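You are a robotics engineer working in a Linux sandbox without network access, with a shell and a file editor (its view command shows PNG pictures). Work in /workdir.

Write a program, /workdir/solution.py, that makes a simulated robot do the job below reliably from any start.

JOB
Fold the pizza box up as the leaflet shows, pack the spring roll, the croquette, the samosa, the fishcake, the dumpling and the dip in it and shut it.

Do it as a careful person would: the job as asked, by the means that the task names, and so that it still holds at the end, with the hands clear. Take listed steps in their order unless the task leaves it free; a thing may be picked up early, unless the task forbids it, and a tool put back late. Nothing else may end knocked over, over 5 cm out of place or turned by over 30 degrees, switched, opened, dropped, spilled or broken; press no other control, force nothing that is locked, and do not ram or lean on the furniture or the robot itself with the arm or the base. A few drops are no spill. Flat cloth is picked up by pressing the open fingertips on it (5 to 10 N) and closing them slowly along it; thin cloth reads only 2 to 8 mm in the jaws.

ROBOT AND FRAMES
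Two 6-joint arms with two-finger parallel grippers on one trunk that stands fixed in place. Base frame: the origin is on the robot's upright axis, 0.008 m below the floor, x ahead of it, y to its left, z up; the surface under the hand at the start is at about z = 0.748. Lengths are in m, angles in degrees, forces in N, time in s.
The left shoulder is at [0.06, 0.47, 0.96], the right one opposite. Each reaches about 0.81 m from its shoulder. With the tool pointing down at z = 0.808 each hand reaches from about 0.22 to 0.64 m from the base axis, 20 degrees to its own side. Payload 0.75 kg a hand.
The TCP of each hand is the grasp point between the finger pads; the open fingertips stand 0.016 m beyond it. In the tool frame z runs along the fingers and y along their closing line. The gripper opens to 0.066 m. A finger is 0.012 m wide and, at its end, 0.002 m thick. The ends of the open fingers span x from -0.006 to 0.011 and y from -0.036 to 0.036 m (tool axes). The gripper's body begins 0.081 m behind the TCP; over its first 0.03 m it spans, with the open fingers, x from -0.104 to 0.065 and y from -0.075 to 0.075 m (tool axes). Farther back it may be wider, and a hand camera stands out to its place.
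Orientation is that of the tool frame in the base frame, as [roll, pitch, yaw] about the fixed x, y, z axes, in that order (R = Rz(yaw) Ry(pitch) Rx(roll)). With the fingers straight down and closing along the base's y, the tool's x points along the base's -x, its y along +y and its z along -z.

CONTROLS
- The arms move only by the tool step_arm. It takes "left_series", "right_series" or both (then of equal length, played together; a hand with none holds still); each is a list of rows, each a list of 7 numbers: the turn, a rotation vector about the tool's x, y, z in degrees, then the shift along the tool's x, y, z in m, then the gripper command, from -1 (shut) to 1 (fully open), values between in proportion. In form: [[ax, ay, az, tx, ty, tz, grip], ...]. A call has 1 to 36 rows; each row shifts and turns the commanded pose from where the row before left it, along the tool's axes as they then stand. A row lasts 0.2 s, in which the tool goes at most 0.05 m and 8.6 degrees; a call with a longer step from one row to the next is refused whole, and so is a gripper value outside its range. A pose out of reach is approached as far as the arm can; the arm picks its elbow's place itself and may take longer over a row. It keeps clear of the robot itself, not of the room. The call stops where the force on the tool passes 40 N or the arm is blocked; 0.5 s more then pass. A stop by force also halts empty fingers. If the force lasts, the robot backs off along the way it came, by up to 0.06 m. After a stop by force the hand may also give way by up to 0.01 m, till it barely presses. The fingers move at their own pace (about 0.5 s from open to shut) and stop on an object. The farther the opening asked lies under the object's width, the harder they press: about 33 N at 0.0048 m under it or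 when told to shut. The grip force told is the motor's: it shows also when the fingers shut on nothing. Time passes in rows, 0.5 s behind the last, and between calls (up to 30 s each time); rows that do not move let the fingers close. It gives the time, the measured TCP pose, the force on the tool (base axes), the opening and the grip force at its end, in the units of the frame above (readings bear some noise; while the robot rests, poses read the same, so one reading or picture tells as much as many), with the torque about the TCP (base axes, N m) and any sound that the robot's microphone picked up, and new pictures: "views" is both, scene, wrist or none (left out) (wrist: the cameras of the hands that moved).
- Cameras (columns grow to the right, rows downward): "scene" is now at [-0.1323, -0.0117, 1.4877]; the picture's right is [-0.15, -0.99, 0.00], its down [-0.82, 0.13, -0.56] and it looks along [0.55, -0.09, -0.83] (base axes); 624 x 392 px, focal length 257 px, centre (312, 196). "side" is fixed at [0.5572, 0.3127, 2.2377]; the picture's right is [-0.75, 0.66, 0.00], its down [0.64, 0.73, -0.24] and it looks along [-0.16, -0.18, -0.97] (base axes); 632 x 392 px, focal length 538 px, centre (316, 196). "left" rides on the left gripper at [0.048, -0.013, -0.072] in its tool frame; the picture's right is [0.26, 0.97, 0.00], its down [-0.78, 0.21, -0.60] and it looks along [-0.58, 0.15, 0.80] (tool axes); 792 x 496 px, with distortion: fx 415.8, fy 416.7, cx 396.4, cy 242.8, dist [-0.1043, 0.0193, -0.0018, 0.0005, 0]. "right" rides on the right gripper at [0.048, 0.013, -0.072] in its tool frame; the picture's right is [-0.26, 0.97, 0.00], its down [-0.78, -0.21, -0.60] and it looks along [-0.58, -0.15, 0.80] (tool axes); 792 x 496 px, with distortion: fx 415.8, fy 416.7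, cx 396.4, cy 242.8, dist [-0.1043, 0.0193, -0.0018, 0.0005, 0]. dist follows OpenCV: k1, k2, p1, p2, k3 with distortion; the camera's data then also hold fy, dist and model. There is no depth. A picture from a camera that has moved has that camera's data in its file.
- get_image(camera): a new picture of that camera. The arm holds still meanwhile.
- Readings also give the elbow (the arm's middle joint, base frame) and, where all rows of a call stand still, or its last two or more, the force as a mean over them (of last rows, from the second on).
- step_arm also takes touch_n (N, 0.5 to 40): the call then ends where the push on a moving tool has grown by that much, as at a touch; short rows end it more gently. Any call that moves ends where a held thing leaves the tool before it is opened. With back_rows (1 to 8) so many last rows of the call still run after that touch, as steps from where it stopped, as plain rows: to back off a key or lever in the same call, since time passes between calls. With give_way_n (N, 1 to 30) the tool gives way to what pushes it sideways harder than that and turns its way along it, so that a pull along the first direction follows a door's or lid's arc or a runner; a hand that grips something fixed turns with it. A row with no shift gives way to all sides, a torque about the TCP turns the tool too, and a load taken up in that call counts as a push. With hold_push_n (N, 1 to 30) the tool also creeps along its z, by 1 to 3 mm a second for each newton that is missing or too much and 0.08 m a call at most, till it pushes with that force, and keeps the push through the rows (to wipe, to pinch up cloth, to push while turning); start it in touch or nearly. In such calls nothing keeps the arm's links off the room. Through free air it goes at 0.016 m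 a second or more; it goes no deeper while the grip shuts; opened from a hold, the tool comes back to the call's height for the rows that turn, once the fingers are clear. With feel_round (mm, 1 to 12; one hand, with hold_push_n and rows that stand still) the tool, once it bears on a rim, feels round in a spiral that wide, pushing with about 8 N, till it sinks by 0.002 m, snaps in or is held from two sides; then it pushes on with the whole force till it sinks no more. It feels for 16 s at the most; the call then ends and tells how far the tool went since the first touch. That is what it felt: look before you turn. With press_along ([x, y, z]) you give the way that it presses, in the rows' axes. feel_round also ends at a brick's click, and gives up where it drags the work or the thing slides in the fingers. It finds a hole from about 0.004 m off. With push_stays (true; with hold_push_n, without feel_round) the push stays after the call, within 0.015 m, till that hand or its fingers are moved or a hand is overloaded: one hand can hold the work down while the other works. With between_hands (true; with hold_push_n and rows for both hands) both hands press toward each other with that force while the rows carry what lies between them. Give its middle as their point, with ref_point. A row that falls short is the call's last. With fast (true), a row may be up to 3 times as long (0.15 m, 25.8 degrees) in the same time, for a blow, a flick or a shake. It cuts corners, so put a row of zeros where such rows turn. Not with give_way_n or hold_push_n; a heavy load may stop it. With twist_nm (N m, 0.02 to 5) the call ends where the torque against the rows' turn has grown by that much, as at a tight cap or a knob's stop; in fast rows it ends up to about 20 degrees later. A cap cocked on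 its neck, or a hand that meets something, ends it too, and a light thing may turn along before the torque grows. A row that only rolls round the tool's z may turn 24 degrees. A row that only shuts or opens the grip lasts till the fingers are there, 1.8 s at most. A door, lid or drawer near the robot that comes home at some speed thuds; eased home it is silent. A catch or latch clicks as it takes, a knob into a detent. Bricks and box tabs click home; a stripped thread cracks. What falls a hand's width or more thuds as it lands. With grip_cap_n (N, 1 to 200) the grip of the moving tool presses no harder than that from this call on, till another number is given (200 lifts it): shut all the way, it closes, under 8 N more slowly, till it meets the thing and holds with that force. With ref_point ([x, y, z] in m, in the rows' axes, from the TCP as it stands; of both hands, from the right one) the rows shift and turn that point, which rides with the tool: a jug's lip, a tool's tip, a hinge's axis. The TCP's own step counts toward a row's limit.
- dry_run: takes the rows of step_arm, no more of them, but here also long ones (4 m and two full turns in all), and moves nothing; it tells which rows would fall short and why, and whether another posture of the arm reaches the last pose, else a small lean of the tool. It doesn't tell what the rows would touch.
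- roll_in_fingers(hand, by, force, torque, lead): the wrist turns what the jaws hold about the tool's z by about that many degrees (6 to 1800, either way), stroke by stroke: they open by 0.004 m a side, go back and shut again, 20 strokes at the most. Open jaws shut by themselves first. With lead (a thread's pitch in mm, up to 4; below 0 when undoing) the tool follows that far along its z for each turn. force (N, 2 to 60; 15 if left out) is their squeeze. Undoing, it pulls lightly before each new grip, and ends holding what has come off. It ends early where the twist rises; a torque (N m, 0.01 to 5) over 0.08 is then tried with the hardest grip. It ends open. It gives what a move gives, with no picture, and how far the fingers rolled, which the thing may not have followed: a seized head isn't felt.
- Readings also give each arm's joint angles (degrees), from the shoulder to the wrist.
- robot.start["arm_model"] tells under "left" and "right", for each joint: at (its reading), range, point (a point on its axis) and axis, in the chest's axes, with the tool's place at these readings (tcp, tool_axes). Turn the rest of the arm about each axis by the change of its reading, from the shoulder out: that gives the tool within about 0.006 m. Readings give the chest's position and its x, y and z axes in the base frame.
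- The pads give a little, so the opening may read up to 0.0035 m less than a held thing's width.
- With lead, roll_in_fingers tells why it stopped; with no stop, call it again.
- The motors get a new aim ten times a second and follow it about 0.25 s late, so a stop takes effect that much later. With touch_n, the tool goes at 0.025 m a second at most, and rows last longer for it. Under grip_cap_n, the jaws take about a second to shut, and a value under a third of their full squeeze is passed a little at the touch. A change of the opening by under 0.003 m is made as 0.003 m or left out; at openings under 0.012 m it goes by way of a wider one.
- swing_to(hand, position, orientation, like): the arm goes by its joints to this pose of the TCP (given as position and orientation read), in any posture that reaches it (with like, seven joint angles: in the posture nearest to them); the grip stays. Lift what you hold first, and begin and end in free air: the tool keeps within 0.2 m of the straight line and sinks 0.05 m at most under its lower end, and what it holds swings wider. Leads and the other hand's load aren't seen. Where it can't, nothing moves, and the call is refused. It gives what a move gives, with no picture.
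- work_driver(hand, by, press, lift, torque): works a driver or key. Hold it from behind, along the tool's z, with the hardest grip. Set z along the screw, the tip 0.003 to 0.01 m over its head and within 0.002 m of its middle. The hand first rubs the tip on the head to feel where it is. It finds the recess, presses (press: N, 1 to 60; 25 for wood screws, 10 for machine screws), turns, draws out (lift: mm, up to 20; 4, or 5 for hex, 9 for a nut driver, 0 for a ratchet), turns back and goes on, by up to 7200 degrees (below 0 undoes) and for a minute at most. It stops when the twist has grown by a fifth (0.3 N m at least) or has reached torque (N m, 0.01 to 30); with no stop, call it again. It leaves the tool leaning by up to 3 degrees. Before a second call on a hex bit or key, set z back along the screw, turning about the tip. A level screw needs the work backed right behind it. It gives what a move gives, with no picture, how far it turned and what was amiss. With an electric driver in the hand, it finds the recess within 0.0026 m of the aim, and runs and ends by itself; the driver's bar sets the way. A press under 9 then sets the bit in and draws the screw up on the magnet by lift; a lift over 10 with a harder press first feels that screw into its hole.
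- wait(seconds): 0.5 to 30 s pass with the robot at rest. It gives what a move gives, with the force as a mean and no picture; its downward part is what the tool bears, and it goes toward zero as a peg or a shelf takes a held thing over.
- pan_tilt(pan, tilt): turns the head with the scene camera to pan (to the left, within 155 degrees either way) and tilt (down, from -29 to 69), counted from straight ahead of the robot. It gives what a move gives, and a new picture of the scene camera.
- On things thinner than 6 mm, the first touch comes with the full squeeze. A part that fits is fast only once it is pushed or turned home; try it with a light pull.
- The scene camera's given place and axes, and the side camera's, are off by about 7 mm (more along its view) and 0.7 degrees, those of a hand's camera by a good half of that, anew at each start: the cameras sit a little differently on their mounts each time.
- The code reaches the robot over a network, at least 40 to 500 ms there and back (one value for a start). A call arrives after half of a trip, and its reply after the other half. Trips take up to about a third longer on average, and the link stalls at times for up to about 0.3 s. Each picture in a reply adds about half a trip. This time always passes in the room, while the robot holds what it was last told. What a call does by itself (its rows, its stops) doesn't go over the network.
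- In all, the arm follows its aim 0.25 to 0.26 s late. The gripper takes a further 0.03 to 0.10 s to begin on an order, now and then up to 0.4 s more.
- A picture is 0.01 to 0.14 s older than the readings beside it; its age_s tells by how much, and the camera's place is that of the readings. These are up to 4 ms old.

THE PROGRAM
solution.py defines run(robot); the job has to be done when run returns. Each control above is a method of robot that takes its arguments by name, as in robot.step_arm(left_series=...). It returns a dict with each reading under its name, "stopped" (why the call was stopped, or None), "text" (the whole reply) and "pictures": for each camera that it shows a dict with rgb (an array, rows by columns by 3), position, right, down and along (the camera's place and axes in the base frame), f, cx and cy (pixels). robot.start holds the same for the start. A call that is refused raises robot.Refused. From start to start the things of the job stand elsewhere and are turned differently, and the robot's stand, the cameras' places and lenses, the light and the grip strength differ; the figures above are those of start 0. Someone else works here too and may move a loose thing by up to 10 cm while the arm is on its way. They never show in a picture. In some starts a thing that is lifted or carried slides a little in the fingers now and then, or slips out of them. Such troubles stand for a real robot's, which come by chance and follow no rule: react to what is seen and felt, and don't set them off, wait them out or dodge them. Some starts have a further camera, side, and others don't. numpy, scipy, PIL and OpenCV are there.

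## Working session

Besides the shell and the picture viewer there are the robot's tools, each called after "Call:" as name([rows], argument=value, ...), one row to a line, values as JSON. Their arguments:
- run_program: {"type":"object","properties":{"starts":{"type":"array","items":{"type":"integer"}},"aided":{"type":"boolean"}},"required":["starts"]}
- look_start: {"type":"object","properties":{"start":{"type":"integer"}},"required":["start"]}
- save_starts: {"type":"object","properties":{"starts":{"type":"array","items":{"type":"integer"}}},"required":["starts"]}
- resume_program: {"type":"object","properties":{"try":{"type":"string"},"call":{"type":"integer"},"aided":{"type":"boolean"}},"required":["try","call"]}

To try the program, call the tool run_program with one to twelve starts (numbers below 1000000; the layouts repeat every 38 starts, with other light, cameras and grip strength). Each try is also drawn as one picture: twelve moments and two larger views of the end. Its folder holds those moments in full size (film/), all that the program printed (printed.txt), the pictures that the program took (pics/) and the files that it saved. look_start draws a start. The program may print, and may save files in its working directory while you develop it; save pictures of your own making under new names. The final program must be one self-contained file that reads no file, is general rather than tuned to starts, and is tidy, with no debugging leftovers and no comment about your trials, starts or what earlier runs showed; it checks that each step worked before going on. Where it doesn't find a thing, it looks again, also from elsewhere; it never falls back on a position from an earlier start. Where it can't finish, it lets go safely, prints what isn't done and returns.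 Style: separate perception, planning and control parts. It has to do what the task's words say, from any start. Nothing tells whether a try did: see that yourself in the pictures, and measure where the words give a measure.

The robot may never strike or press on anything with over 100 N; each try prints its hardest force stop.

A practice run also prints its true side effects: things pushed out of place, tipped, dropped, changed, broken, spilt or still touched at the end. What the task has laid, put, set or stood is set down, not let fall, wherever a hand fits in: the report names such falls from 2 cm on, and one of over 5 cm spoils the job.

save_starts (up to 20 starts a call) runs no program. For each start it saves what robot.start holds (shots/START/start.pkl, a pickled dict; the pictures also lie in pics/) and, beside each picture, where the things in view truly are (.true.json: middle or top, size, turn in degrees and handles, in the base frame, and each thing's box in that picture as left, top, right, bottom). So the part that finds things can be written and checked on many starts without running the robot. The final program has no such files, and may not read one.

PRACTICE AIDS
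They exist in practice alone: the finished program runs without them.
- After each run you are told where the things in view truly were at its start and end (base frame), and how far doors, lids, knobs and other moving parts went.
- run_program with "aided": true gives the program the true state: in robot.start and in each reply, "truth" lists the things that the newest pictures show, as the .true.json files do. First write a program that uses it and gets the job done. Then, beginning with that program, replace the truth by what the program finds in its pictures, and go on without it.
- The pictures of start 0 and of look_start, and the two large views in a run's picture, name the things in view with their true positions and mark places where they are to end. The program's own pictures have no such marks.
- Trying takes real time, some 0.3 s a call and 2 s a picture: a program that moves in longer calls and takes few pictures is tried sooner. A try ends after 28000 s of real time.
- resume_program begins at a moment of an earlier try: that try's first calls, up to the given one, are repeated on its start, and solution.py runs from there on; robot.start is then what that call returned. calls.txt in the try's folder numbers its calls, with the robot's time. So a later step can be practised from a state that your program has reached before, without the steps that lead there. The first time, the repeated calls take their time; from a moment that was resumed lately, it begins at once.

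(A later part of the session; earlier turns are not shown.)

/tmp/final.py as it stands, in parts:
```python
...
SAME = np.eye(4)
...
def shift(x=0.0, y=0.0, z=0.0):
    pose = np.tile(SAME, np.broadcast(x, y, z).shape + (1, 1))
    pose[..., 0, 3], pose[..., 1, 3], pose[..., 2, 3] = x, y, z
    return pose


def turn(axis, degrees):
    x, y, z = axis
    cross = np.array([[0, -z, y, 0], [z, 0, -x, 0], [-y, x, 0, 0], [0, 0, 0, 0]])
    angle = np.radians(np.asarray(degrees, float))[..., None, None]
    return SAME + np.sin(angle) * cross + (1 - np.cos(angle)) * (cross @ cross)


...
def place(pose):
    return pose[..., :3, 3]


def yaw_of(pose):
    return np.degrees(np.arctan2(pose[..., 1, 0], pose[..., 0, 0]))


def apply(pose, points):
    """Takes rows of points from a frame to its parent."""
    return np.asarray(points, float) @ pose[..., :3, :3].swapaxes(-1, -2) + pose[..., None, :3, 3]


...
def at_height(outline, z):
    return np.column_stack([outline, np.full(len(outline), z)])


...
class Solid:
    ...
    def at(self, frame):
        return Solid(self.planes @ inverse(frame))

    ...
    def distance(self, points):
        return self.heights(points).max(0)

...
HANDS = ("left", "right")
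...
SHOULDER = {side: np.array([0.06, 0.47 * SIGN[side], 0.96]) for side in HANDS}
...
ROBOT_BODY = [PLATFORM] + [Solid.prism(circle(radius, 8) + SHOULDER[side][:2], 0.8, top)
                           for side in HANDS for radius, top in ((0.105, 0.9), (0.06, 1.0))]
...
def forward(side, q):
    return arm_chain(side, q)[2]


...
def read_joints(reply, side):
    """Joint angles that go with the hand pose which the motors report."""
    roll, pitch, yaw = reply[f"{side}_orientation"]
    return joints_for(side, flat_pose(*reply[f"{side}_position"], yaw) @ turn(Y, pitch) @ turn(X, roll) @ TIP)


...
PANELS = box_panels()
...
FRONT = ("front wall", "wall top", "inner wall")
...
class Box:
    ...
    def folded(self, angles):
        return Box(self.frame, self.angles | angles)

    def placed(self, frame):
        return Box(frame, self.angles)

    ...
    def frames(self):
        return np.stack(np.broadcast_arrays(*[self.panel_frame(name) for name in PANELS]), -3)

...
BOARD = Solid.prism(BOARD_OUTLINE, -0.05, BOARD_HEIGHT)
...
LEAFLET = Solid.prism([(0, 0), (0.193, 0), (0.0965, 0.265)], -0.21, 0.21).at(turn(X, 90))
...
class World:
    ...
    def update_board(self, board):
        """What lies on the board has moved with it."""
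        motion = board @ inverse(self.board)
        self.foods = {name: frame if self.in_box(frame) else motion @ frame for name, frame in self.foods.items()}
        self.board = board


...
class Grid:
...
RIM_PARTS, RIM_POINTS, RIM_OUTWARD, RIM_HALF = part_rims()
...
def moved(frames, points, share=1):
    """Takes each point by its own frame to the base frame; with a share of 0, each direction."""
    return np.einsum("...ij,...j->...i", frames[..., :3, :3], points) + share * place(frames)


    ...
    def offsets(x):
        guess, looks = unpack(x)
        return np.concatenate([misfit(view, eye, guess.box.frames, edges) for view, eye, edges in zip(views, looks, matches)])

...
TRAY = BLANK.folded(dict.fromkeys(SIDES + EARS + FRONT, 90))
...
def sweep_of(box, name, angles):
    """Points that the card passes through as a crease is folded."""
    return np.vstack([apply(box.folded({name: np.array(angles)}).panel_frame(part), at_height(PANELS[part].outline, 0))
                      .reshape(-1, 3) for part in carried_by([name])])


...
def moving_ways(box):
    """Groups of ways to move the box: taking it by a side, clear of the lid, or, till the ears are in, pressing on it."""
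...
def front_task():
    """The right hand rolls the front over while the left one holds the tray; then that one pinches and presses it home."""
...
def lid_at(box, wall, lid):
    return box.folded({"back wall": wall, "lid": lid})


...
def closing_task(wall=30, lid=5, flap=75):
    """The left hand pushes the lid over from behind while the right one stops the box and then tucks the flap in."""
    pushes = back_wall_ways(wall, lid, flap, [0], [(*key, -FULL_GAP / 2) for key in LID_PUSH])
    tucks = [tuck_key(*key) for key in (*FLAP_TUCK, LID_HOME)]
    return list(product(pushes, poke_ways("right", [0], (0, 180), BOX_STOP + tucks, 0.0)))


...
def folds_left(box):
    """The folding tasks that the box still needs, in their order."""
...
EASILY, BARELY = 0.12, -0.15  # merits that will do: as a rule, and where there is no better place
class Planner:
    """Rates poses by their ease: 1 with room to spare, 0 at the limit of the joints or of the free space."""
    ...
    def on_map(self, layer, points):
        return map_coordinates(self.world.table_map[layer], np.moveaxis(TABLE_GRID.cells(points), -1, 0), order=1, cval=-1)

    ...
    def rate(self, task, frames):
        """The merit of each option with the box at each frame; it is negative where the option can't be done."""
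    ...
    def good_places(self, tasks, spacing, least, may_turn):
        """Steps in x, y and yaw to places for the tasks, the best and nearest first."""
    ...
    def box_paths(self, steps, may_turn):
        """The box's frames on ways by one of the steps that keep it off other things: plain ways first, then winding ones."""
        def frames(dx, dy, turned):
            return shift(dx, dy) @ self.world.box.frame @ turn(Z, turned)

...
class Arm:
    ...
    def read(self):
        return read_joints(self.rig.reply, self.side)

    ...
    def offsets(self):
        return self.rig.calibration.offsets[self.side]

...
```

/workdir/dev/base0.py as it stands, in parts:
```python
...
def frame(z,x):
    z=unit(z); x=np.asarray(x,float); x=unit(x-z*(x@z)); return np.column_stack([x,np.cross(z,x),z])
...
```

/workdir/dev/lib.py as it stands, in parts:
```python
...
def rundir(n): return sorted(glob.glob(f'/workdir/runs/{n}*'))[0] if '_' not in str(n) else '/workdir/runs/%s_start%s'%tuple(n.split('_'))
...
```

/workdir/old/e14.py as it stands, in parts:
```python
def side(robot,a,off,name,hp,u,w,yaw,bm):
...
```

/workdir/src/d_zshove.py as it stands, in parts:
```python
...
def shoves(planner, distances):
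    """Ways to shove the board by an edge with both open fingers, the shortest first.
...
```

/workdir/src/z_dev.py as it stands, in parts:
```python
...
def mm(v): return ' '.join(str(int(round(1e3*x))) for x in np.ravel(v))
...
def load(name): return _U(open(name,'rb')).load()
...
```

```bash
cd /workdir && export OMP_NUM_THREADS=1; cat > dev/why3.py <<'E'
exec(open('/workdir/dev/lib.py').read())
def parts(P,frames):
    box = P.world.box.placed(SAME)
    rim = np.flatnonzero(RIM_PARTS < len(PANELS))[::4]
    outline = np.vstack([moved(box.frames[RIM_PARTS[rim]], RIM_POINTS[rim]), sweep_of(box, "floor", [0])])
    outline = apply(frames, outline[(abs(outline[:, 0]) > 0.09) | (abs(outline[:, 1]) > 0.1)])
    floor = apply(frames, at_height(0.8 * PANELS["floor"].outline, 0)); w=P.world
    return dict(leaf=LEAFLET.at(w.leaflet).distance(outline).min(-1)-.012,board=BOARD.at(w.board@shift(z=.02)).distance(outline).min(-1)-.012,body=np.min([s.distance(outline).min(-1) for s in ROBOT_BODY],0)-.012,map=P.on_map(1,outline).min(-1)-.012,floor=P.on_map(0,floor).min(-1),com=P.on_map(0,moved(frames,box.centre_of_mass))-.05)
if __name__=='__main__':
    d=rundir(sys.argv[1]); n,b=load(d+'/ck_end.pkl'); w=b.world; P=Planner(w,b.rig.calibration); task=eval(sys.argv[2]); print({k:round(v) for k,v in w.box.angles.items() if v})
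    for sp,least in (0.0125,EASILY),(0.00625,BARELY):
        st=P.good_places([task,*folds_left(w.box)],sp,least+.1,True); print(sp,len(st),(st[:8]*[1e3,1e3,1]).round().tolist())
        for s in st[:1]:
            e=np.linspace(0,1,11); F=shift(s[0]*e,s[1]*e)@w.box.frame@turn(Z,s[2]*e)
            for k,v in parts(P,F).items(): print('  ',k,(v*1e3).round())
        for path in list(P.box_paths(st,True))[:3]:
            print('  path',mm(place(path[-1])),round(yaw_of(path[-1])),P.rate([(x,) for x in moving_ways(w.box)[0]],path).min(1).max())
E
(python dev/why3.py 107_91 'front_task()' > /tmp/a.txt 2>&1 &); python dev/why3.py 107_271 'ear_task(EARS[3])'; sleep 5; cat /tmp/a.txt
```

```text
{'near side': 79, 'near front ear': 94, 'near back ear': 94, 'far side': 83, 'far front ear': 93}
0.0125 0 []
0.00625 37 [[-204.0, -218.0, 51.0], [-211.0, -218.0, 55.0], [-204.0, -206.0, 51.0], [-198.0, -206.0, 51.0], [-211.0, -231.0, 55.0], [-204.0, -206.0, 47.0], [-198.0, -193.0, 47.0], [-204.0, -231.0, 51.0]]
   leaf [ 37.  61.  86. 112. 140. 159. 164. 165. 166. 174. 179.]
   board [  3. -15. -30. -37. -41. -41. -39. -36. -28. -17.   2.]
   body [104.  86.  69.  54.  41.  29.  20.  11.  11.  11.   3.]
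   map [300. 316. 334. 352. 355. 360. 367. 378. 391. 408. 421.]
   floor [15. 24. 28. 36. 37. 31. 28. 21. 18. 15. 10.]
   com [106.  99.  91.  77.  68.  62.  57.  49.  43.  37.  31.]
{'near side': 79, 'near front ear': 93, 'near back ear': 93, 'far side': 84, 'far front ear': 93, 'far back ear': 93}
0.0125 1 [[-2.0, -0.0, -48.0]]
   leaf [ 15.  20.  27.  37.  54.  66.  76.  87.  99. 111. 111.]
   board [ 27.  17.   8.   1.  -5. -10. -10.  -6.   2.   0.   7.]
   body [123. 150. 174. 187. 173. 158. 143. 130. 118. 107.  97.]
   map [  8.   7.   6.   2.  -2.  -7. -16. -20. -14.   2.  12.]
   floor [10. 12. 19. 25. 30. 38. 47. 56. 57. 49. 40.]
   com [34. 40. 43. 45. 49. 53. 57. 63. 69. 75. 82.]
0.00625 31 [[-8.0, -0.0, -48.0], [-2.0, -0.0, -48.0], [-8.0, 12.0, -48.0], [-2.0, 12.0, -48.0], [4.0, -0.0, -52.0], [4.0, 12.0, -48.0], [-27.0, 37.0, -36.0], [4.0, -0.0, -48.0]]
   leaf [ 15.  21.  28.  39.  56.  68.  79.  90. 102. 115. 116.]
   board [ 27.  17.   7.  -1.  -7. -12.  -8.  -9.  -2.   0.   2.]
   body [123. 149. 173. 185. 171. 155. 139. 125. 113. 101.  91.]
   map [  8.   7.   6.   2.  -2.  -7. -16. -20. -18.  -3.   7.]
   floor [10. 12. 17. 23. 28. 35. 43. 52. 53. 45. 36.]
   com [34. 40. 43. 45. 48. 51. 56. 61. 66. 72. 78.]
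```

```bash
cd /workdir && sed -n 1,290p src/c_see.py
```

```text
# ===========================================================================
# Perception: pictures
# ===========================================================================

CAMERAS = (*HANDS, "scene")
CARD_WARMTH = 0.31  # logarithm of the card's red over blue, against the table's
NOT_CARD = np.array([-2.75, 0, 3.75])  # colour weights that give 0 on card, however lit, and 1 on the table
BRIGHT = np.full(3, 2 / 3)
FIELD = at_height(list(product(np.arange(-1.3, 1.3, 0.016), np.arange(-0.85, 0.85, 0.016))), 1)  # rays through a picture
Edges = namedtuple("Edges", "parts points pixels normals weights")


class Calibration:
    """What has been learnt about the arms and the cameras."""

    def __init__(self):
        self.offsets = {side: np.zeros(6) for side in HANDS}  # true joint angles less the read ones
        self.mounts = {camera: np.zeros(6) for camera in CAMERAS}  # steps from the nominal camera poses
        self.gains = {camera: np.ones(3) for camera in CAMERAS}  # colour gains that make the table grey


class View:
    """A picture with the stance that the robot had for it."""

    def __init__(self, reply, camera, calibration):
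        self.camera, self.calibration, self.picture = camera, calibration, reply["pictures"][camera]
        self.joints = {side: read_joints(reply, side) for side in HANDS}
        self.gaps = {side: reply[f"{side}_finger_gap"] for side in HANDS}
        self.hidden = self.robot_mask()
        colour = cv2.GaussianBlur(self.picture["rgb"].astype(np.float32), (0, 0), 1.0) + 3
        self.colour = colour / np.percentile(colour[..., 0][~self.hidden], 80)

    @property
    def eye(self):
        """The camera's pose by the present calibration."""
        if self.camera in HANDS:
            side = self.camera
            nominal = forward(side, self.joints[side] + self.calibration.offsets[side]) @ CAMERA_MOUNT[side]
        else:
            nominal = shift(*self.picture["position"]) @ axes(self.picture["along"], np.array(self.picture["right"]))
        return nominal @ step_pose(self.calibration.mounts[self.camera])

    def project(self, points, eye):
        lens = self.picture
        x, y, z = np.moveaxis((points - place(eye)) @ eye[:3, :3], -1, 0)
        x, y = x / np.maximum(z, 0.002), y / np.maximum(z, 0.002)
        if lens.get("dist") is not None:
            k1, k2, p1, p2, k3 = lens["dist"]
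            r2 = np.minimum(x * x + y * y, 4)
            gain = 1 + r2 * (k1 + r2 * (k2 + r2 * k3)) + 2 * np.clip(p1 * y + p2 * x, -0.1, 0.1)
            x, y = x * gain + p2 * r2, y * gain + p1 * r2
        return np.stack([lens["f"] * x + lens["cx"], lens.get("fy", lens["f"]) * y + lens["cy"]], -1)

    def pixels_a_metre(self, points, eye):
        return self.picture["f"] / np.maximum((points - place(eye)) @ eye[:3, 2], 0.04)

    def robot_mask(self):
        mask, eye = np.zeros(self.picture["rgb"].shape[:2], np.uint8), self.eye
        far = apply(eye, 2 * FIELD)
        for pixel in self.project(far[depth_behind(ROBOT_BODY, place(eye), far) < 0], eye).astype(int).tolist():
            cv2.circle(mask, pixel, 6, 1, -1)
        for side in HANDS:
            if side == self.camera:
                sections = ((0.002, 0.006, 0.004), (-0.03, 0.016, 0.012), (-0.045, 0.023, 0.021), (-0.062, 0.031, 0.03))
                finger = np.array([(x, self.gaps[side] / 2 + y, z) for z, half, thick in sections
                                   for x in (-half, half) for y in (-0.002, thick)])
                mount = CAMERA_MOUNT[side] @ step_pose(self.calibration.mounts[side])
                for s in 1, -1:
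                    cv2.fillConvexPoly(mask, cv2.convexHull(np.int32(self.project(finger * (1, s, 1), mount))), 1)
            else:
                balls = arm_balls(side, self.joints[side] + self.calibration.offsets[side], self.gaps[side])
                radii = (BALL_RADII + 0.006) * self.pixels_a_metre(balls, eye)
                ahead = (balls - place(eye)) @ eye[:3, 2] > 0.03
                for middle, radius in zip(self.project(balls, eye)[ahead], radii[ahead]):
                    cv2.circle(mask, middle.astype(int).tolist(), int(radius), 1, -1)
        return mask > 0

    @cached_property
    def open_colour(self):
        return np.where(self.hidden[..., None], np.nan, self.colour).astype(np.float32)

    def colours(self, pixels):
        """Colours at pixels, the lit table being about (1, 1, 1); NaN on the robot and outside the picture."""
        grid = np.float32(np.clip(pixels, -9, 9999)).reshape(-1, pixels.shape[-2], 2)
        found = cv2.remap(self.open_colour, grid, None, cv2.INTER_LINEAR, borderValue=(np.nan,) * 3)
        return found.reshape(*pixels.shape[:-1], 3) * self.calibration.gains[self.camera]

    def across(self, points, along, outward, eye):
        """Pixels of points on an edge, and the picture's direction straight out across the edge."""
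        pixels = self.project(points, eye)
        normals = unit((self.project(points + 1e-4 * along, eye) - pixels)[..., ::-1] * (1, -1))
        out = np.sum(normals * (self.project(points + 1e-4 * outward, eye) - pixels), -1, keepdims=True)
        return pixels, np.where(out < 0, -normals, normals)


def warmth(colours):
    return np.log(colours[..., 0] / colours[..., 2])


def strongest_rise(profiles, steps, reach, either_way=False):
    """Where along each profile (sampled at the steps, in pixels) it rises most within reach, and by how much."""
    rise, steps = profiles[:, 8:] - profiles[:, :-8], steps[4:-4]
    rise = np.nan_to_num(np.where(either_way, abs(rise), rise))
    best = (rise * np.maximum(1 - (steps / (reach + 2)) ** 4, 0)).argmax(1)
    strength = rise[np.arange(len(rise)), best]
    share = np.maximum(rise - 0.7 * strength[:, None], 0) * (abs(steps - steps[best, None]) < 3.5)
    return share @ steps / (share.sum(1) + 1e-9), strength


# ===========================================================================
# Perception: finding things in views from above
# ===========================================================================

class Grid:
    """Level cells over a part of the table."""

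    def __init__(self, low, high, cell):
        self.low, self.cell = np.asarray(low, float), cell
        self.xy = np.stack(np.meshgrid(*[np.arange(a, b, cell) for a, b in zip(low, high)], indexing="ij"), -1)

    def cells(self, points):
        return (points[..., :2] - self.low) / self.cell

    def covered(self, frame, outlines):
        return filled([self.cells(apply(frame, at_height(outline, 0))) for outline in outlines], self.xy.shape[:2])

    def colours(self, views, z, solids=()):
        """The median of what the views show at the height z; NaN where none shows it."""
        points = at_height(self.xy.reshape(-1, 2), z)
        layers = []
        for view in views:
            pixels = view.project(points, view.eye)
            pixels[depth_behind([*ROBOT_BODY, *solids], place(view.eye), points) < 0] = -9
            layers.append(view.colours(pixels.reshape(self.xy.shape)))
        layers = np.array(layers)
        order = np.argsort(layers.sum(-1, keepdims=True), 0)
        middle = np.take_along_axis(order, np.isfinite(layers[..., :1]).sum(0, keepdims=True) // 2, 0)
        return np.take_along_axis(layers, middle, 0)[0]

    def search(self, layers, band, yaws, spread=(0, 0), bonus=0):
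        """Where a pattern fits best: score, x, y and yaw.

        Each layer gives outlines, a map of what belongs inside them and one of what belongs in a band round them.
        Seen aslant, the top and the foot of a rounded thing stand off its outline by the spread.
        """
        size = max(np.linalg.norm(outline, axis=1).max() for outlines, _, _ in layers for outline in outlines)
        half = int((size + band + np.linalg.norm(spread)) / self.cell) + 1
        found = []
        for yaw in yaws:
            score = np.zeros(self.xy.shape[:2]) + bonus
            for outlines, inside, outside in layers:
                turned = [outline @ turn(Z, -yaw)[:2, :2] for outline in outlines]
                shape = filled([np.vstack([rim, 0.7 * rim + spread, 0.7 * rim - spread]) / self.cell + half for rim in turned],
                               (2 * half + 1,) * 2)
                ring = (distance_transform_edt(~shape) * self.cell < band) & ~shape
                for values, mask in (inside, shape), (outside, ring):
                    score += cv2.filter2D(np.float32(np.nan_to_num(values)), -1, np.float32(mask / mask.sum()),
                                          borderType=cv2.BORDER_CONSTANT) / (2 * len(layers))
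            best = cv2.GaussianBlur(score, (0, 0), 0.002 / self.cell).argmax()
            found.append((score.flat[best], *self.xy.reshape(-1, 2)[best], yaw))
        return max(found)


def filled(polygons, shape):
    mask = np.zeros(shape, np.uint8)
    for polygon in polygons:
        cv2.fillConvexPoly(mask, cv2.convexHull(np.int32(np.round(polygon[:, ::-1] * 16))), 1, shift=4)
    return mask > 0


def likeness(value, wanted, within):
    """1 near the wanted value, 0 at the given distance from it, -1 far off."""
    return np.clip(2.5 * (1 - abs(value - wanted) / within), -1, 1)


TABLE_GRID = Grid((0.0, -0.7), (1.0, 0.95), 0.004)
TABLE_GUESS = 0.742


def learn_table_colour(views, world=None):
    """Sets each camera's gains by the table round the blank or, before that is found, by the brightest ground."""
    if world is None:
        points = at_height(Grid((0.25, -0.3), (0.55, 0.6), 0.01).xy.reshape(-1, 2), TABLE_GUESS)
    else:
        away = distance_transform_edt(~TABLE_GRID.covered(world.box.frame, BLANK_OUTLINES)) * TABLE_GRID.cell
        points = at_height(TABLE_GRID.xy[(away > 0.012) & (away < 0.04)], world.table_height)
    for camera in CAMERAS:
        colours = np.vstack([view.colours(view.project(points, view.eye)) for view in views if view.camera == camera])
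        colours = colours[np.isfinite(colours[:, 0])]
        if len(colours) > 50:
            colours = colours[colours[:, 2] >= np.percentile(colours[:, 2], 85 if world is None else 40)]
            views[0].calibration.gains[camera] *= np.median(colours[:, :1] / colours, axis=0)


def find_on_table(name, layers, yaws, table_height, least_score, taken=False):
    score, x, y, yaw = TABLE_GRID.search(layers, 0.028, yaws, bonus=-1.0 * taken)
    SCORES[name]=score #DBG
    if score < least_score:
        raise Setback(f"the {name} was not found")
    return flat_pose(x, y, table_height, yaw)


def find_board(views, table_height, middle_yaw=90, least_score=0.33):
    colours = TABLE_GRID.colours(views, table_height + 0.005)
    slate = np.minimum(likeness(warmth(colours), -0.4, 0.22), likeness(colours[..., 2], 0.55, 0.35))
    return find_on_table("board", [([BOARD_OUTLINE], slate, likeness(warmth(colours), 0.1, 0.25))],
                         middle_yaw + np.arange(-90, 90, 3), table_height, least_score)


def find_things(views, table_height, least_score=0.33):
    """Finds the flat blank, the board and the leaflet."""
    card = likeness(warmth(TABLE_GRID.colours(views, table_height + 0.005)), CARD_WARMTH + 0.06, 0.22)
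    box = find_on_table("blank", [(BLANK_OUTLINES, card, -card)], range(-90, 91, 2), table_height, least_score)
    layers = []
    for outline in LEAFLET_PICTURES:
        middle = apply(LEAFLET_FACE, at_height(outline, 0)).mean(0)
        warm = warmth(TABLE_GRID.colours(views, table_height + middle[2]))
        layers.append(([circle(0.03) + middle[:2]], likeness(warm, 0.5, 0.35), likeness(warm, -0.1, 0.22)))
    leaflet = find_on_table("leaflet", layers, range(-60, 61, 2), table_height, least_score,
                            TABLE_GRID.covered(box, [np.vstack(BLANK_OUTLINES)]))
    return World(Box(box @ shift(z=CARD / 2)), find_board(views, table_height, least_score=least_score), leaflet)


def map_table(views, world):
    """For each cell, how far it lies within the table, and how far from the other things that lie there."""
    def depth_within(mask):
        return (distance_transform_edt(mask) - distance_transform_edt(~mask)) * TABLE_GRID.cell

    def smoothed(mask):
        return cv2.medianBlur(np.uint8(mask), 7) > 0

    colours = TABLE_GRID.colours(views, world.table_height, [LEAFLET.at(world.leaflet)])
    known = (TABLE_GRID.covered(world.box.frame, BLANK_OUTLINES) | TABLE_GRID.covered(world.board, [BOARD_OUTLINE])
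             | TABLE_GRID.covered(world.leaflet, [rectangle(0.12, 0.23) + (0.1, 0)]))
    gaudy = smoothed((warmth(colours) > 0.6) | (colours[..., 0] > 1.3 * colours[..., 1])) & (depth_within(known) < -0.03)
    pieces, _ = label(smoothed(known | ((warmth(colours) > -0.09) & (colours[..., 0] > 0.45))) & ~gaudy)
    ground = pieces == pieces[tuple(TABLE_GRID.cells(place(world.box.frame)).astype(int))]
    ground &= filled([np.argwhere(ground & (depth_within(known) < -0.012))], ground.shape)  # the blank may overhang
    before_edge = (np.cumsum(ground, 0) == 0) & ground.any(0)
    return np.array([depth_within(ground), depth_within((ground | before_edge) & ~gaudy)])


def roundness(colours, radius):
    """How well the edges at the radius (in cells) round each cell follow a circle, from -1 to 1."""
    def twice_turned(vectors, faint):
        return vectors ** 2 / (abs(vectors) ** 2 + faint ** 2)

    down, across = np.gradient(cv2.GaussianBlur(np.log(colours[..., 1]), (0, 0), 0.8))
    edges = twice_turned(np.nan_to_num(down + 1j * across), 0.012)
    steps = np.arange(-int(radius) - 2, int(radius) + 3)
    spokes = steps[:, None] + 1j * steps
    ring = np.maximum(2 - abs(abs(spokes) - radius), 0)
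    return fftconvolve(edges, twice_turned(spokes.conj(), 0.1) * ring / ring.sum(), "same").real


def food_cues(colours, food, cell):
    """Maps of what speaks for the food's inside, for its surroundings and, as white hardly stands out, for its rim."""
    warm, red = warmth(colours), np.log(colours[..., 0] / colours[..., 1])
    if food.tint[0] > CARD_WARMTH:
        kind = np.minimum(likeness(warm, 1.2, 0.62), likeness(red / np.maximum(warm, 0.1), 0.37, 0.2))
        hue = likeness(red / np.maximum(warm, 0.1), food.tint[1] / food.tint[0], 0.08)
        return np.minimum(kind, 0.75 + 0.25 * hue), -kind, np.zeros(kind.shape)
    kind = np.minimum(likeness(warm, 0, 0.28), likeness(colours[..., 0], 1.4, 0.9))
    hue = likeness(2 * red - warm, 2 * food.tint[1] - food.tint[0], 0.1)
    return np.minimum(kind, 0.75 + 0.25 * hue), 0.3 * (kind < 0), roundness(colours, food.outline.max() / cell) - 0.6


def find_foods(views, names, middle, reach, height, solids=()):
    """Finds those of the foods that stand at the given height within reach of a place; their frames by name."""
    grid = Grid(middle[:2] - reach - 0.05, middle[:2] + reach + 0.05, 0.0015)
    taken, found = np.zeros(grid.xy.shape[:2], bool), {}
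    eyes = np.array([place(view.eye) - height * Z for view in views])
    steepness = (1 + (cdist(eyes[:, :2], grid.xy.reshape(-1, 2)) / eyes[:, 2:]) ** 2).reshape(-1, 1, *taken.shape) ** -4

    @cache
    def cues(name):
        food = FOODS[name]
        maps = np.array([food_cues(grid.colours([view], height + food.height * food.widest, solids), food, grid.cell)
                         for view in views])
        weights = steepness * np.isfinite(maps[:, :1])
        return *np.nansum(weights * maps[:, :2], 0) / (weights.sum(0) + 1e-6), maps[:, 2].max(0)

    def search(name):
        food, (inside, outside, rim) = FOODS[name], cues(name)
        spread = 0.85 * food.height * (1 - food.widest) * np.mean((middle - eyes)[:, :2] / eyes[:, 2:], 0)
        layer = [food.outline], np.where(taken, -1, inside), np.where(taken, 0.3, outside)
        return grid.search([layer], 0.007, range(0, food.period, 12 if reach else 3), spread, rim), name

    while len(found) < len(names):
        (score, x, y, yaw), name = max(search(name) for name in names if name not in found)
```

```bash
cd /workdir && sed -n 290,550p src/c_see.py
```

```text
        (score, x, y, yaw), name = max(search(name) for name in names if name not in found)
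        SCORES[name]=score #DBG
        if score < 0.45:
            break
        found[name] = flat_pose(x, y, height, yaw)
        taken |= grid.covered(found[name], [1.1 * FOODS[name].outline])
    return found


SCORES={} #DBG
# ===========================================================================
# Perception: fitting the models to the edges in the pictures
# ===========================================================================

PARTS = [*PANELS, "board", "leaflet"]


def part_rims():
    """Points round all flat parts: their part, place, outward direction and half thickness."""
    shapes = [(name, panel.outline, 0.006, CARD / 2) for name, panel in PANELS.items()]
    shapes += [("board", BOARD_OUTLINE, 0.012, BOARD_HEIGHT / 2)]
    shapes += [("leaflet", outline, 0.012, 0.0) for outline in LEAFLET_PICTURES]
    rows = [(PARTS.index(name), point, outward, half)
            for name, outline, spacing, half in shapes for point, outward in zip(*rim_of(outline, spacing))]
    return [np.array(column) for column in zip(*rows)]


RIM_PARTS, RIM_POINTS, RIM_OUTWARD, RIM_HALF = part_rims()


def part_frames(world):
    return np.concatenate([world.box.frames, [world.board @ shift(z=BOARD_HEIGHT / 2), world.leaflet @ LEAFLET_FACE]])


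def moved(frames, points, share=1):
    """Takes each point by its own frame to the base frame; with a share of 0, each direction."""
    return np.einsum("...ij,...j->...i", frames[..., :3, :3], points) + share * place(frames)


def match_edges(view, eye, world, names, metres, pixels):
    """Finds the outlines of the named parts in a view, within the given metres plus pixels of where they are expected.

    All points of the outline that should show are returned; those that were not found have no weight.
    """
    chosen = np.isin(RIM_PARTS, [PARTS.index(name) for name in names])
    parts, points, outward = RIM_PARTS[chosen], RIM_POINTS[chosen], RIM_OUTWARD[chosen]
    frames, origin = part_frames(world)[parts], place(eye)
    sight = moved(inverse(frames), origin) - points
    points = points - np.sign(sight[:, 2:] * np.sum(sight * outward, 1, keepdims=True)) * RIM_HALF[chosen, None] * Z
    along, spots = moved(frames, np.cross(Z, outward), 0), moved(frames, points)
    beside = unit(np.cross(along, spots - origin))
    beside *= np.sign(np.sum(beside * moved(frames, outward + np.sign(points * Z), 0), 1, keepdims=True))
    behind = depth_behind(world.box.solids, origin, spots + 0.003 * beside)
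    on_card = np.isfinite(np.minimum(behind, depth_behind(world.box.solids, origin, spots + 0.008 * beside)))
    middles, normals = view.across(spots, along, beside, eye)
    shown = depth_behind([*world.box.solids, *ROBOT_BODY, LEAFLET.at(world.leaflet)], origin, spots) > -0.003
    shown &= np.isfinite(view.colours(middles[:, None] + normals[:, None] * [[-3], [3]])).all((1, 2))
    shown &= ~on_card | (np.isfinite(behind) & (behind > 0.015))
    if not shown.any():
        return Edges(parts[:0], points[:0], middles[:0], normals[:0], np.zeros(0))
    parts, points, middles, normals, on_card = parts[shown], points[shown], middles[shown], normals[shown], on_card[shown]
    reach = pixels + metres * view.pixels_a_metre(spots[shown], eye)[:, None]
    steps = np.arange(-int(reach.max()) - 5, int(reach.max()) + 5.1, 0.5)
    colours = view.colours(middles[:, None] + normals[:, None] * steps[:, None])
    mix = np.where((on_card | (parts == PARTS.index("board")))[:, None], BRIGHT, NOT_CARD)
    offsets, strength = strongest_rise(np.einsum("nsc,nc->ns", colours, mix), steps, reach, on_card[:, None])
    return Edges(parts, points, middles + normals * offsets[:, None], normals,
                 (strength > 0.22) * np.where(on_card, 0.5, 1.0))


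def outline_share(views, world, name):
    """How much of a thing's outline the views bear out."""
    weights = np.concatenate([match_edges(view, view.eye, world, [name], 0, 5).weights for view in views])
    return weights.sum() / (len(weights) + 15)


def misfit(view, eye, frames, edges):
    """Pixels by which each edge point is off."""
    return np.sum((view.project(moved(frames[edges.parts], edges.points), eye) - edges.pixels) * edges.normals, 1)


def softened(errors, scale):
    """Lets errors beyond the scale count for ever less."""
    return np.sign(errors) * np.sqrt(np.log1p((errors / scale) ** 2))


MOUNT_SPREAD = np.array([0.3, 0.3, 0.3, 0.004, 0.004, 0.004])
OFFSET_SPREAD = np.array([0.8, 0.6, 0.8, 2.5, 2.5, 2.5])


def match_fingers(views):
    """Finds the open fingers' edges in the views of one hand, and by them how its camera sits."""
    view, rows = views[0], []
    for s in 1, -1:
        for start, end, count in (((-0.0039, 0, 0), (0.0038, 0, 0), 6),
                                  ((-0.00545, 0.0001, -0.002), (-0.01315, 0.0018, -0.03), 8),
                                  ((0.0054, 0.0027, -0.002), (0.01215, 0.00655, -0.025), 8)):
            line = np.linspace(start, end, count)
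            rows += [np.multiply((p + Y * FULL_GAP / 2, unit(line[-1] - line[0]), p - (0, 0.002, -0.015)), (1, s, 1))
                     for p in line]
    points, along, outward = np.moveaxis(rows, 1, 0)
    light = np.sqrt(np.mean([other.colour.mean(2) for other in views], axis=0))
    mount = np.zeros(6)

    def eye(step):
        return CAMERA_MOUNT[view.camera] @ step_pose(step)

    for reach in 35, 20, 8, 4, 3:
        middles, normals = view.across(points, along, outward, eye(mount))
        steps = np.arange(-reach - 5, reach + 5.1, 0.5)
        lines = middles[:, None] + normals[:, None] * steps[:, None]
        offsets, _ = strongest_rise(map_coordinates(light, [lines[..., 1], lines[..., 0]], order=1), steps, reach)
        edges = Edges(np.zeros(len(points), int), points, middles + normals * offsets[:, None], normals, 1)
        mount = least_squares(lambda step: np.r_[softened(misfit(view, eye(step), SAME[None], edges), reach / 3),
                                                 step / MOUNT_SPREAD], mount, x_scale=MOUNT_SPREAD).x
    view.calibration.mounts[view.camera] = mount
    return edges


def calibrate(views, fingers, world, reaches):
    """Fits the joints' offsets, the cameras' mounts and the things' places to all views together."""
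    calibration = views[0].calibration
    spread = np.r_[np.tile(OFFSET_SPREAD, 2), np.tile(MOUNT_SPREAD, 2), 2 * MOUNT_SPREAD,
                   np.tile([0.05, 0.05, 10], 3), 0.02]

    def adopt(x):
        calibration.offsets = dict(zip(HANDS, x[:12].reshape(2, 6)))
        calibration.mounts = dict(zip(CAMERAS, x[12:30].reshape(3, 6)))
        box, board, leaflet = [frame @ flat_pose(dx, dy, x[39], yaw) for frame, (dx, dy, yaw)
                               in zip((world.box.frame, world.board, world.leaflet), x[30:39].reshape(3, 3))]
        return World(Box(box), board, leaflet)

    def errors(x):
        frames, parts = part_frames(adopt(x)), [x / spread]
        for view, edges in zip(views, matches):
            off = softened(misfit(view, view.eye, frames, edges), reach / 3) * reach / 3
            parts.append(off * edges.weights * (4 if view.camera == "scene" else 2) / np.sqrt(len(off) + 20))
        for side in HANDS:
            view = next(view for view in views if view.camera == side)
            eye = CAMERA_MOUNT[side] @ step_pose(calibration.mounts[side])
            parts.append(softened(misfit(view, eye, SAME[None], fingers[side]), 2))
        return np.concatenate(parts)

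    for reach in reaches:
        matches = [match_edges(view, view.eye, world, PARTS, 0, reach / (3 if view.camera == "scene" else 1))
                   for view in views]
        start = np.concatenate([*calibration.offsets.values(), *calibration.mounts.values(), np.zeros(10)])
        world = adopt(least_squares(errors, start, x_scale=spread, max_nfev=8, method="lm").x)
    return world


# ===========================================================================
# Perception: following the box as it is folded and moved
# ===========================================================================

def contrast(views, guesses, names, every):
    """For a stack of guessed boxes, how plainly the views show edges round the named panels."""
    chosen = np.flatnonzero(np.isin(RIM_PARTS, [PARTS.index(name) for name in names]))[::every]
    frames = guesses.frames[:, RIM_PARTS[chosen]]
    spots = moved(frames, RIM_POINTS[chosen])
    along, outward = [moved(frames, way, 0) for way in (np.cross(Z, RIM_OUTWARD[chosen]), RIM_OUTWARD[chosen])]
    total = 0
    for view in views:
        pixels, normals = view.across(spots, along, outward, view.eye)
        step = normals * (1 + 0.005 * view.pixels_a_metre(spots, view.eye))[..., None]
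        inner, outer = view.colours(pixels - step), view.colours(pixels + step)
        edge = np.clip(np.maximum((outer - inner) @ NOT_CARD, abs((outer - inner) @ BRIGHT)), 0, 0.5)
        total += np.nansum(edge - np.clip(inner @ NOT_CARD - 0.4, 0, 0.5), -1)
    return total


def search_place(views, box, names, metres, degrees):
    offsets = np.arange(-metres, metres + 0.001, 0.006)
    x, y = np.reshape(np.meshgrid(offsets, offsets), (2, -1))
    found = []
    for yaw in range(-degrees, degrees + 1, max(degrees // 25, 2)):
        frames = box.frame @ flat_pose(x, y, 0, yaw)
        scores = contrast(views, box.placed(frames), names, 4)
        found.append((scores.max(), frames[scores.argmax()]))
    return box.placed(max(found, key=lambda pair: pair[0])[1])


def search_angles(views, box, ranges):
    """Tries the angles in the ranges, crease by crease; creases that lie close one after another are tried together."""
    chains = [chain for chain in (FRONT, BACK) if set(chain) <= set(ranges)]
    for group in chains + [[name] for name in PANELS if name in ranges and name not in sum(chains, ())]:
        angles = np.array(list(product(*[np.arange(ranges[name][0], ranges[name][1] + 1, max(2.0, 4 * len(group) - 6))
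                                         for name in group])))
        scores = contrast(views, box.folded(dict(zip(group, angles.T))), carried_by(group), len(group))
        box = box.folded(dict(zip(group, angles[scores.argmax()])))
    return box


def fit_box(views, world, box, names):
    """Fits the box's place and the named creases to the edges in the views, as the first view's hand has it.

    Gives the box, the share of its outline that was found, and for each crease the length of edge that bears it out.
    """
    play = np.array([0.25, 0.25, 0.25, 0.002, 0.002, 0.002])
    spread = np.r_[0.01, 0.01, 3, [8] * len(names), play * (1, 1, 1, 0.25, 0.25, 0.25), np.tile(play, len(views) - 1)]
    eyes = [view.eye for view in views]

    def unpack(x):
        angles = {name: box.angles[name] + change for name, change in zip(names, x[3:])}
        guess = box.placed(box.frame @ flat_pose(x[0], x[1], 0, x[2])).folded(angles)
        steps = x[3 + len(names):].reshape(-1, 6)
        return World(guess, world.board, world.leaflet), [eye @ step_pose(step) for eye, step in zip(eyes, steps)]

    def match(x, metres):
        guess, looks = unpack(x)
        matches = [match_edges(view, eye, guess, PANELS, metres, 2) for view, eye in zip(views, looks)]
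        scales = [0.7 + metres / 4 * view.pixels_a_metre(moved(guess.box.frames[edges.parts], edges.points), eye)
                  for view, eye, edges in zip(views, looks, matches)]
        return matches, np.concatenate(scales), np.concatenate([edges.weights for edges in matches])

    def offsets(x):
        guess, looks = unpack(x)
        return np.concatenate([misfit(view, eye, guess.box.frames, edges) for view, eye, edges in zip(views, looks, matches)])

    x = np.zeros(len(spread))
    for metres in 0.008, 0.005, 0.003:
        matches, scales, weights = match(x, metres)
        x = least_squares(lambda x: np.r_[softened(offsets(x), scales) * weights * 0.7, x / spread], x,
                          x_scale=spread, max_nfev=6).x
    parts = np.concatenate([edges.parts for edges in matches])
    votes = np.where((weights > 0) & (abs(offsets(x)) < 2.2 * scales), 1, -1)
    support = {name: 0.006 * votes[np.isin(parts, [PARTS.index(part) for part in carried_by([name])])].sum() for name in names}
    return unpack(x)[0].box, (votes > 0).sum() / (len(votes) + 15), support


def near_present(box, names, within):
    return {name: (max(box.angles[name] - within, 0), box.angles[name] + within) for name in names}


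def track_box(views, world, ranges):
    """The box as the views show it, the creases named in ranges being sought anew; raises if they leave it in doubt."""
    def fit(metres, degrees, sought=ranges, handicap=0.0):
        guess = search_place(views, world.box, set(PANELS) - carried_by(sought), metres, degrees)
        box, share, support = fit_box(views, world, search_angles(views, guess, sought), loose)
        return box, share - handicap, support

    lid_is_up = sum(world.box.angles[name] for name in BACK) > 10
    loose = [name for name in PANELS if name in ranges or lid_is_up and name in BACK]
    fits = [fit(0, 0), fit(0.018, 6)]
    if "front wall" in ranges:  # it may have fallen back flat
        fits.append(fit(0.018, 6, dict.fromkeys(FRONT, (0, 12))))
    if lid_is_up and "lid" not in ranges:  # it may have been brushed
        fits.append(fit(0.018, 6, ranges | near_present(world.box, BACK, 30), 0.05))
    for enough, degrees in (0.7, 40), (0.6, 100):
        if max(share for _, share, _ in fits) < enough:
            fits.append(fit(0.132, degrees))
    box, share, support = max(fits, key=lambda found: found[1])
    if share < 0.6:
        raise Setback("the box was not seen clearly")
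    for name in set(ranges) - set(FRONT[1:]):
        if support[name] < 0.04:
            raise Setback(f"the {name} was not seen clearly")
    return box
```

```bash
cd /workdir && export OMP_NUM_THREADS=1; cat > /tmp/tab.py <<'E'
exec(open('/workdir/dev/lib.py').read())
n,b=load(rundir(sys.argv[1])+'/ck_0.pkl'); w=b.world; P=Planner(w,b.rig.calibration)
for sh in shoves(P,(0.03,0.08,0.12,0.16,0.2)):
    world=copy(w); world.update_board(sh.goal); o=[]
    foods=[place(f) for f in (world.board,*world.foods.values())]
    for box,task in (TRAY.folded(dict.fromkeys(FRONT,0)),front_task()),(lid_at(TRAY,30,5),closing_task()):
        world.box=box.placed(w.box.frame); Q=Planner(world,P.calibration); st=Q.good_places([task],0.0125,0.25,True)
        o.append('%d %s'%(len(st),' '.join('%d,%d,%d'%((s[0]+w.box.frame[0,3])*100,(s[1]+w.box.frame[1,3])*100,s[2]+yaw_of(w.box.frame)) for s in st[:3])))
    print(sh.side[0],mm(place(sh.goal)-place(w.board)),'reach %.2f'%cdist(foods,list(SHOULDER.values())).min(1).max(),'|',' | '.join(o),flush=True)
E
(timeout 560 python /tmp/tab.py 107_96 > /tmp/a.txt 2>&1 &); timeout 560 python /tmp/tab.py 107_271; sleep 20; echo; cat /tmp/a.txt
```

```text
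r -30 5 0 reach 0.64 | 0  | 0 
l -5 -30 0 reach 0.66 | 1 48,22,-56 | 0 
r 30 -5 0 reach 0.69 | 0  | 0 
r 5 30 0 reach 0.67 | 0  | 0 
r -28 14 0 reach 0.64 | 0  | 0 
r 28 -14 0 reach 0.69 | 1 48,22,-56 | 0 
r 14 28 0 reach 0.67 | 0  | 0 
l 3 -31 0 reach 0.66 | 1 48,22,-56 | 0 
r 31 3 0 reach 0.69 | 0  | 0 
r -3 31 0 reach 0.66 | 0  | 0 
r 79 -14 0 reach 0.72 | 6 48,22,-56 47,19,-56 46,18,-56 | 69 36,6,-16 36,4,-16 36,3,-16
r 74 -38 0 reach 0.71 | 6 48,22,-56 47,19,-56 46,18,-56 | 71 37,7,-16 36,6,-16 36,4,-16
r 83 9 0 reach 0.72 | 5 48,22,-56 47,19,-56 48,23,-48 | 62 36,6,-16 36,4,-16 35,4,-16

l 19 -23 0 reach 0.64 | 1 33,28,-16 | 2 31,19,-8 31,21,-8
r -29 -13 0 reach 0.61 | 0  | 0 
l 13 -29 0 reach 0.63 | 1 33,28,-16 | 2 31,19,-8 31,21,-8
l 26 -17 0 reach 0.64 | 1 33,28,-16 | 2 31,19,-8 31,21,-8
r 77 33 0 reach 0.71 | 1 33,28,-16 | 2 31,19,-8 31,21,-8
r 115 50 0 reach 0.75 | 3 33,28,-16 33,27,-16 33,26,-16 | 4 32,19,-8 31,19,-8 31,18,-8
r 153 67 0 reach 0.79 | 19 32,26,-8 36,26,-16 36,24,-16 | 10 32,19,-8 32,18,-8 31,18,-8
```

```bash
cd /workdir && export OMP_NUM_THREADS=1; cat > dev/cb.py <<'E'
exec(open('/workdir/dev/lib.py').read())
d=rundir(sys.argv[1]); L=pickle.load(open(d+'/log.pkl','rb')); cal,w,looks=load(d+'/looks.pkl'); n0=load(d+'/ck_end.pkl')[0]-len(L)+1; a,b=int(sys.argv[2]),int(sys.argv[3])
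for i in range(a,min(b+1,n0+len(L))):
    n,k,r=L[i-n0]
    if n!='step_arm': continue
    for h in HANDS:
        if h+'_series' in k:
            R=np.array(k[h+'_series']); q=read_joints(r,h); H=shift(z=-w.table_height)@forward(h,q+cal.offsets[h]); g=r[h+'_finger_gap']; T=apply(H,[(0,g/2,0),(0,-g/2,0)])*1e3
            print(i,h[0],len(R),'%.0f,%.0f,%.1f|%.0f,%.0f,%.1f'%tuple(T.ravel()),'F%d,%d,%d'%tuple(r[h+'_wrist_force']),'z',H[:3,2].round(2),*q.round().astype(int),(r['stopped'] or '')[:150])
E
python dev/cb.py 107_167 64 70; python dev/cb.py 107_205 64 68;  python dev/cb.py 107_271 64 70; python dev/cb.py 107_167 1160 1175; python dev/cb.py 107_167 1210 1217; awk '/^\[(11[4-9][0-9]|12[0-9][0-9])\]/' runs/107_start167/out.txt | cut -c1-200; ls runs/107_start167 | grep -E "c11[5-8]"
```

```text
64 r 25 490,-13,84.6|533,-64,83.8 F-7,-7,1 z [ 0.19  0.18 -0.97] 43 53 49 -1 63 4 
65 r 4 490,-14,12.5|532,-65,12.6 F1,0,1 z [ 0.2   0.16 -0.97] 44 59 52 -2 55 5 
66 r 1 486,-14,8.9|528,-64,9.0 F-2,-2,1 z [ 0.2   0.16 -0.97] 44 59 52 -2 54 5 
67 r 1 487,-12,11.3|530,-62,11.4 F-3,-2,0 z [ 0.2   0.17 -0.97] 44 59 52 -2 54 5 
68 r 19 417,-72,9.5|459,-122,9.3 F8,6,-4 z [ 0.22  0.18 -0.96] 45 41 89 -2 34 7 
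69 r 5 426,-64,74.6|468,-114,74.8 F0,0,-3 z [ 0.21  0.17 -0.96] 45 36 84 -2 45 6 
64 r 25 488,-11,87.4|530,-62,87.0 F-7,-7,0 z [ 0.2   0.17 -0.96] 44 52 48 -1 64 5 
65 r 4 488,-12,11.1|530,-63,11.1 F1,0,2 z [ 0.2   0.17 -0.96] 44 58 52 -2 55 5 
66 r 19 422,-73,12.6|464,-124,12.3 F5,4,1 z [ 0.22  0.19 -0.96] 44 40 89 -2 34 7 
67 r 5 430,-67,75.7|471,-118,75.9 F0,0,-3 z [ 0.21  0.17 -0.96] 44 35 83 -2 47 6 
64 r 26 368,-49,86.6|356,-114,85.4 F-3,-5,0 z [ 0.    0.02 -1.  ] 52 34 81 1 63 63 
65 r 4 371,-50,10.0|359,-115,10.2 F0,0,2 z [ 0. -0. -1.] 52 43 82 0 55 64 
66 r 1 370,-49,12.6|358,-114,12.3 F3,5,-2 z [ 0.  0. -1.] 52 42 82 0 55 63 
67 r 1 369,-51,11.2|357,-116,11.1 F3,5,-1 z [-0.  0. -1.] 52 42 83 0 55 63 
68 r 11 404,-51,2.8|393,-116,2.9 F-10,-5,5 z [-0.01  0.   -1.  ] 49 47 75 1 58 59 
69 r 5 400,-57,74.9|388,-122,74.9 F1,0,-2 z [ 0. -0. -1.] 49 39 76 0 65 61 
1163 l 21 318,451,298.3|264,414,298.9 F2,0,1 z [ 0.2  -0.3  -0.93] 8 -32 124 -21 78 65 
1164 r 20 254,-200,79.1|296,-251,78.7 F0,-1,2 z [ 0.02  0.02 -1.  ] 48 10 126 0 43 9 
1165 r 4 249,-204,12.2|291,-254,12.2 F0,0,1 z [ 0.  0. -1.] 48 21 128 0 32 9 
1166 r 1 253,-209,10.9|295,-260,11.1 F0,0,1 z [ 0. -0. -1.] 47 21 128 0 32 8 
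1167 r 1 252,-210,10.7|294,-260,10.7 F2,3,0 z [-0. -0. -1.] 47 21 128 0 32 8 
1168 r 1 249,-211,9.6|292,-261,9.6 F1,0,-2 z [-0.01 -0.01 -1.  ] 48 21 128 0 32 8 
1169 r 1 250,-207,11.4|292,-258,11.4 F0,-1,-2 z [ 0. -0. -1.] 48 20 128 0 32 9 
1170 r 19 265,-193,5.0|307,-243,5.3 F1,2,1 z [-0.03 -0.03 -1.  ] 48 25 121 0 36 8 stopped in row 10 (right hand): the force on the tool passed its limit at 40 N (the readings are from after the stop); the commanded pose is now the m
1171 l 3 317,449,300.3|262,412,300.8 F0,1,0 z [ 0.2  -0.31 -0.93] 8 -33 124 -21 78 65 
1172 r 3 265,-193,5.2|307,-243,5.5 F-4,-2,1 z [-0.03 -0.03 -1.  ] 48 25 121 0 36 8 
1173 r 2 266,-191,35.3|309,-242,35.5 F-1,0,-3 z [-0.03 -0.03 -1.  ] 47 20 121 0 41 7 
1174 r 3 266,-192,75.3|309,-242,75.6 F0,0,-2 z [-0.03 -0.03 -1.  ] 48 14 120 0 48 8 
1212 r 20 252,-207,81.2|294,-257,80.6 F1,0,2 z [ 0.    0.02 -1.  ] 47 9 127 1 44 8 
1213 r 4 251,-207,11.1|293,-257,11.3 F0,0,1 z [ 0.01  0.   -1.  ] 48 20 128 0 31 9 
1214 r 1 250,-209,10.1|292,-259,10.3 F0,1,1 z [ 0. -0. -1.] 48 21 128 -1 31 9 
1215 r 19 317,-154,3.0|359,-205,3.2 F-9,-8,10 z [-0.01 -0.01 -1.  ] 46 32 107 0 42 6 
1216 r 5 312,-161,74.0|354,-212,74.3 F0,0,-3 z [ 0.01 -0.   -1.  ] 46 21 109 0 50 6 
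[1144] look 80 box 439 129 y-15.9 bw=89 l=90
[1144] CK 15 t=2246 real=3170
[1150] look 81 box 438 128 y-15.7
[1162] look 82 box 476 160 y-19.8
[1170] STOPPED stopped in row 10 (right hand): the force on the tool passed its limit at 40 N (the readings are from after th
[1170] EXC [('put_board_back', 2806), ('shove_board', 2780), ('move', 1931), ('follow', 1892)] Setback('the right arm was stopped in row 10 (right hand): the force on the tool passed its limit at 40 N
[1181] look 83 box 475 159 y-20.2
[1185] STOPPED stopped in row 13 (right hand): the force on the tool passed its limit at 41 N (the readings are from after th
[1185] EXC [('put_board_back', 2806), ('shove_board', 2780), ('move', 1931), ('follow', 1892)] Setback('the right arm was stopped in row 13 (right hand): the force on the tool passed its limit at 41 N
[1196] look 84 box 475 161 y-20.1
[1200] STOPPED stopped in row 14 (right hand): the force on the tool passed its limit at 40 N (the readings are from after th
[1200] EXC [('put_board_back', 2806), ('shove_board', 2780), ('move', 1931), ('follow', 1892)] Setback('the right arm was stopped in row 14 (right hand): the force on the tool passed its limit at 40 N
[1211] look 85 box 475 160 y-20.1
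[1215] shove right 272 -234 740 -> 341 -176 740 lag -3 -3 0 goal 418 -112 737 40
[1225] board 420 -108 737 43 0.73 3 astray 3
[1225] CK 16 t=2440 real=3472
[1225] CK end t=2440 real=3472
c1150_scene.jpg
c1160_left.jpg
c1161_right.jpg
c1162_scene.jpg
c1176_scene.jpg
c1179_left.jpg
c1180_right.jpg
c1181_scene.jpg
```

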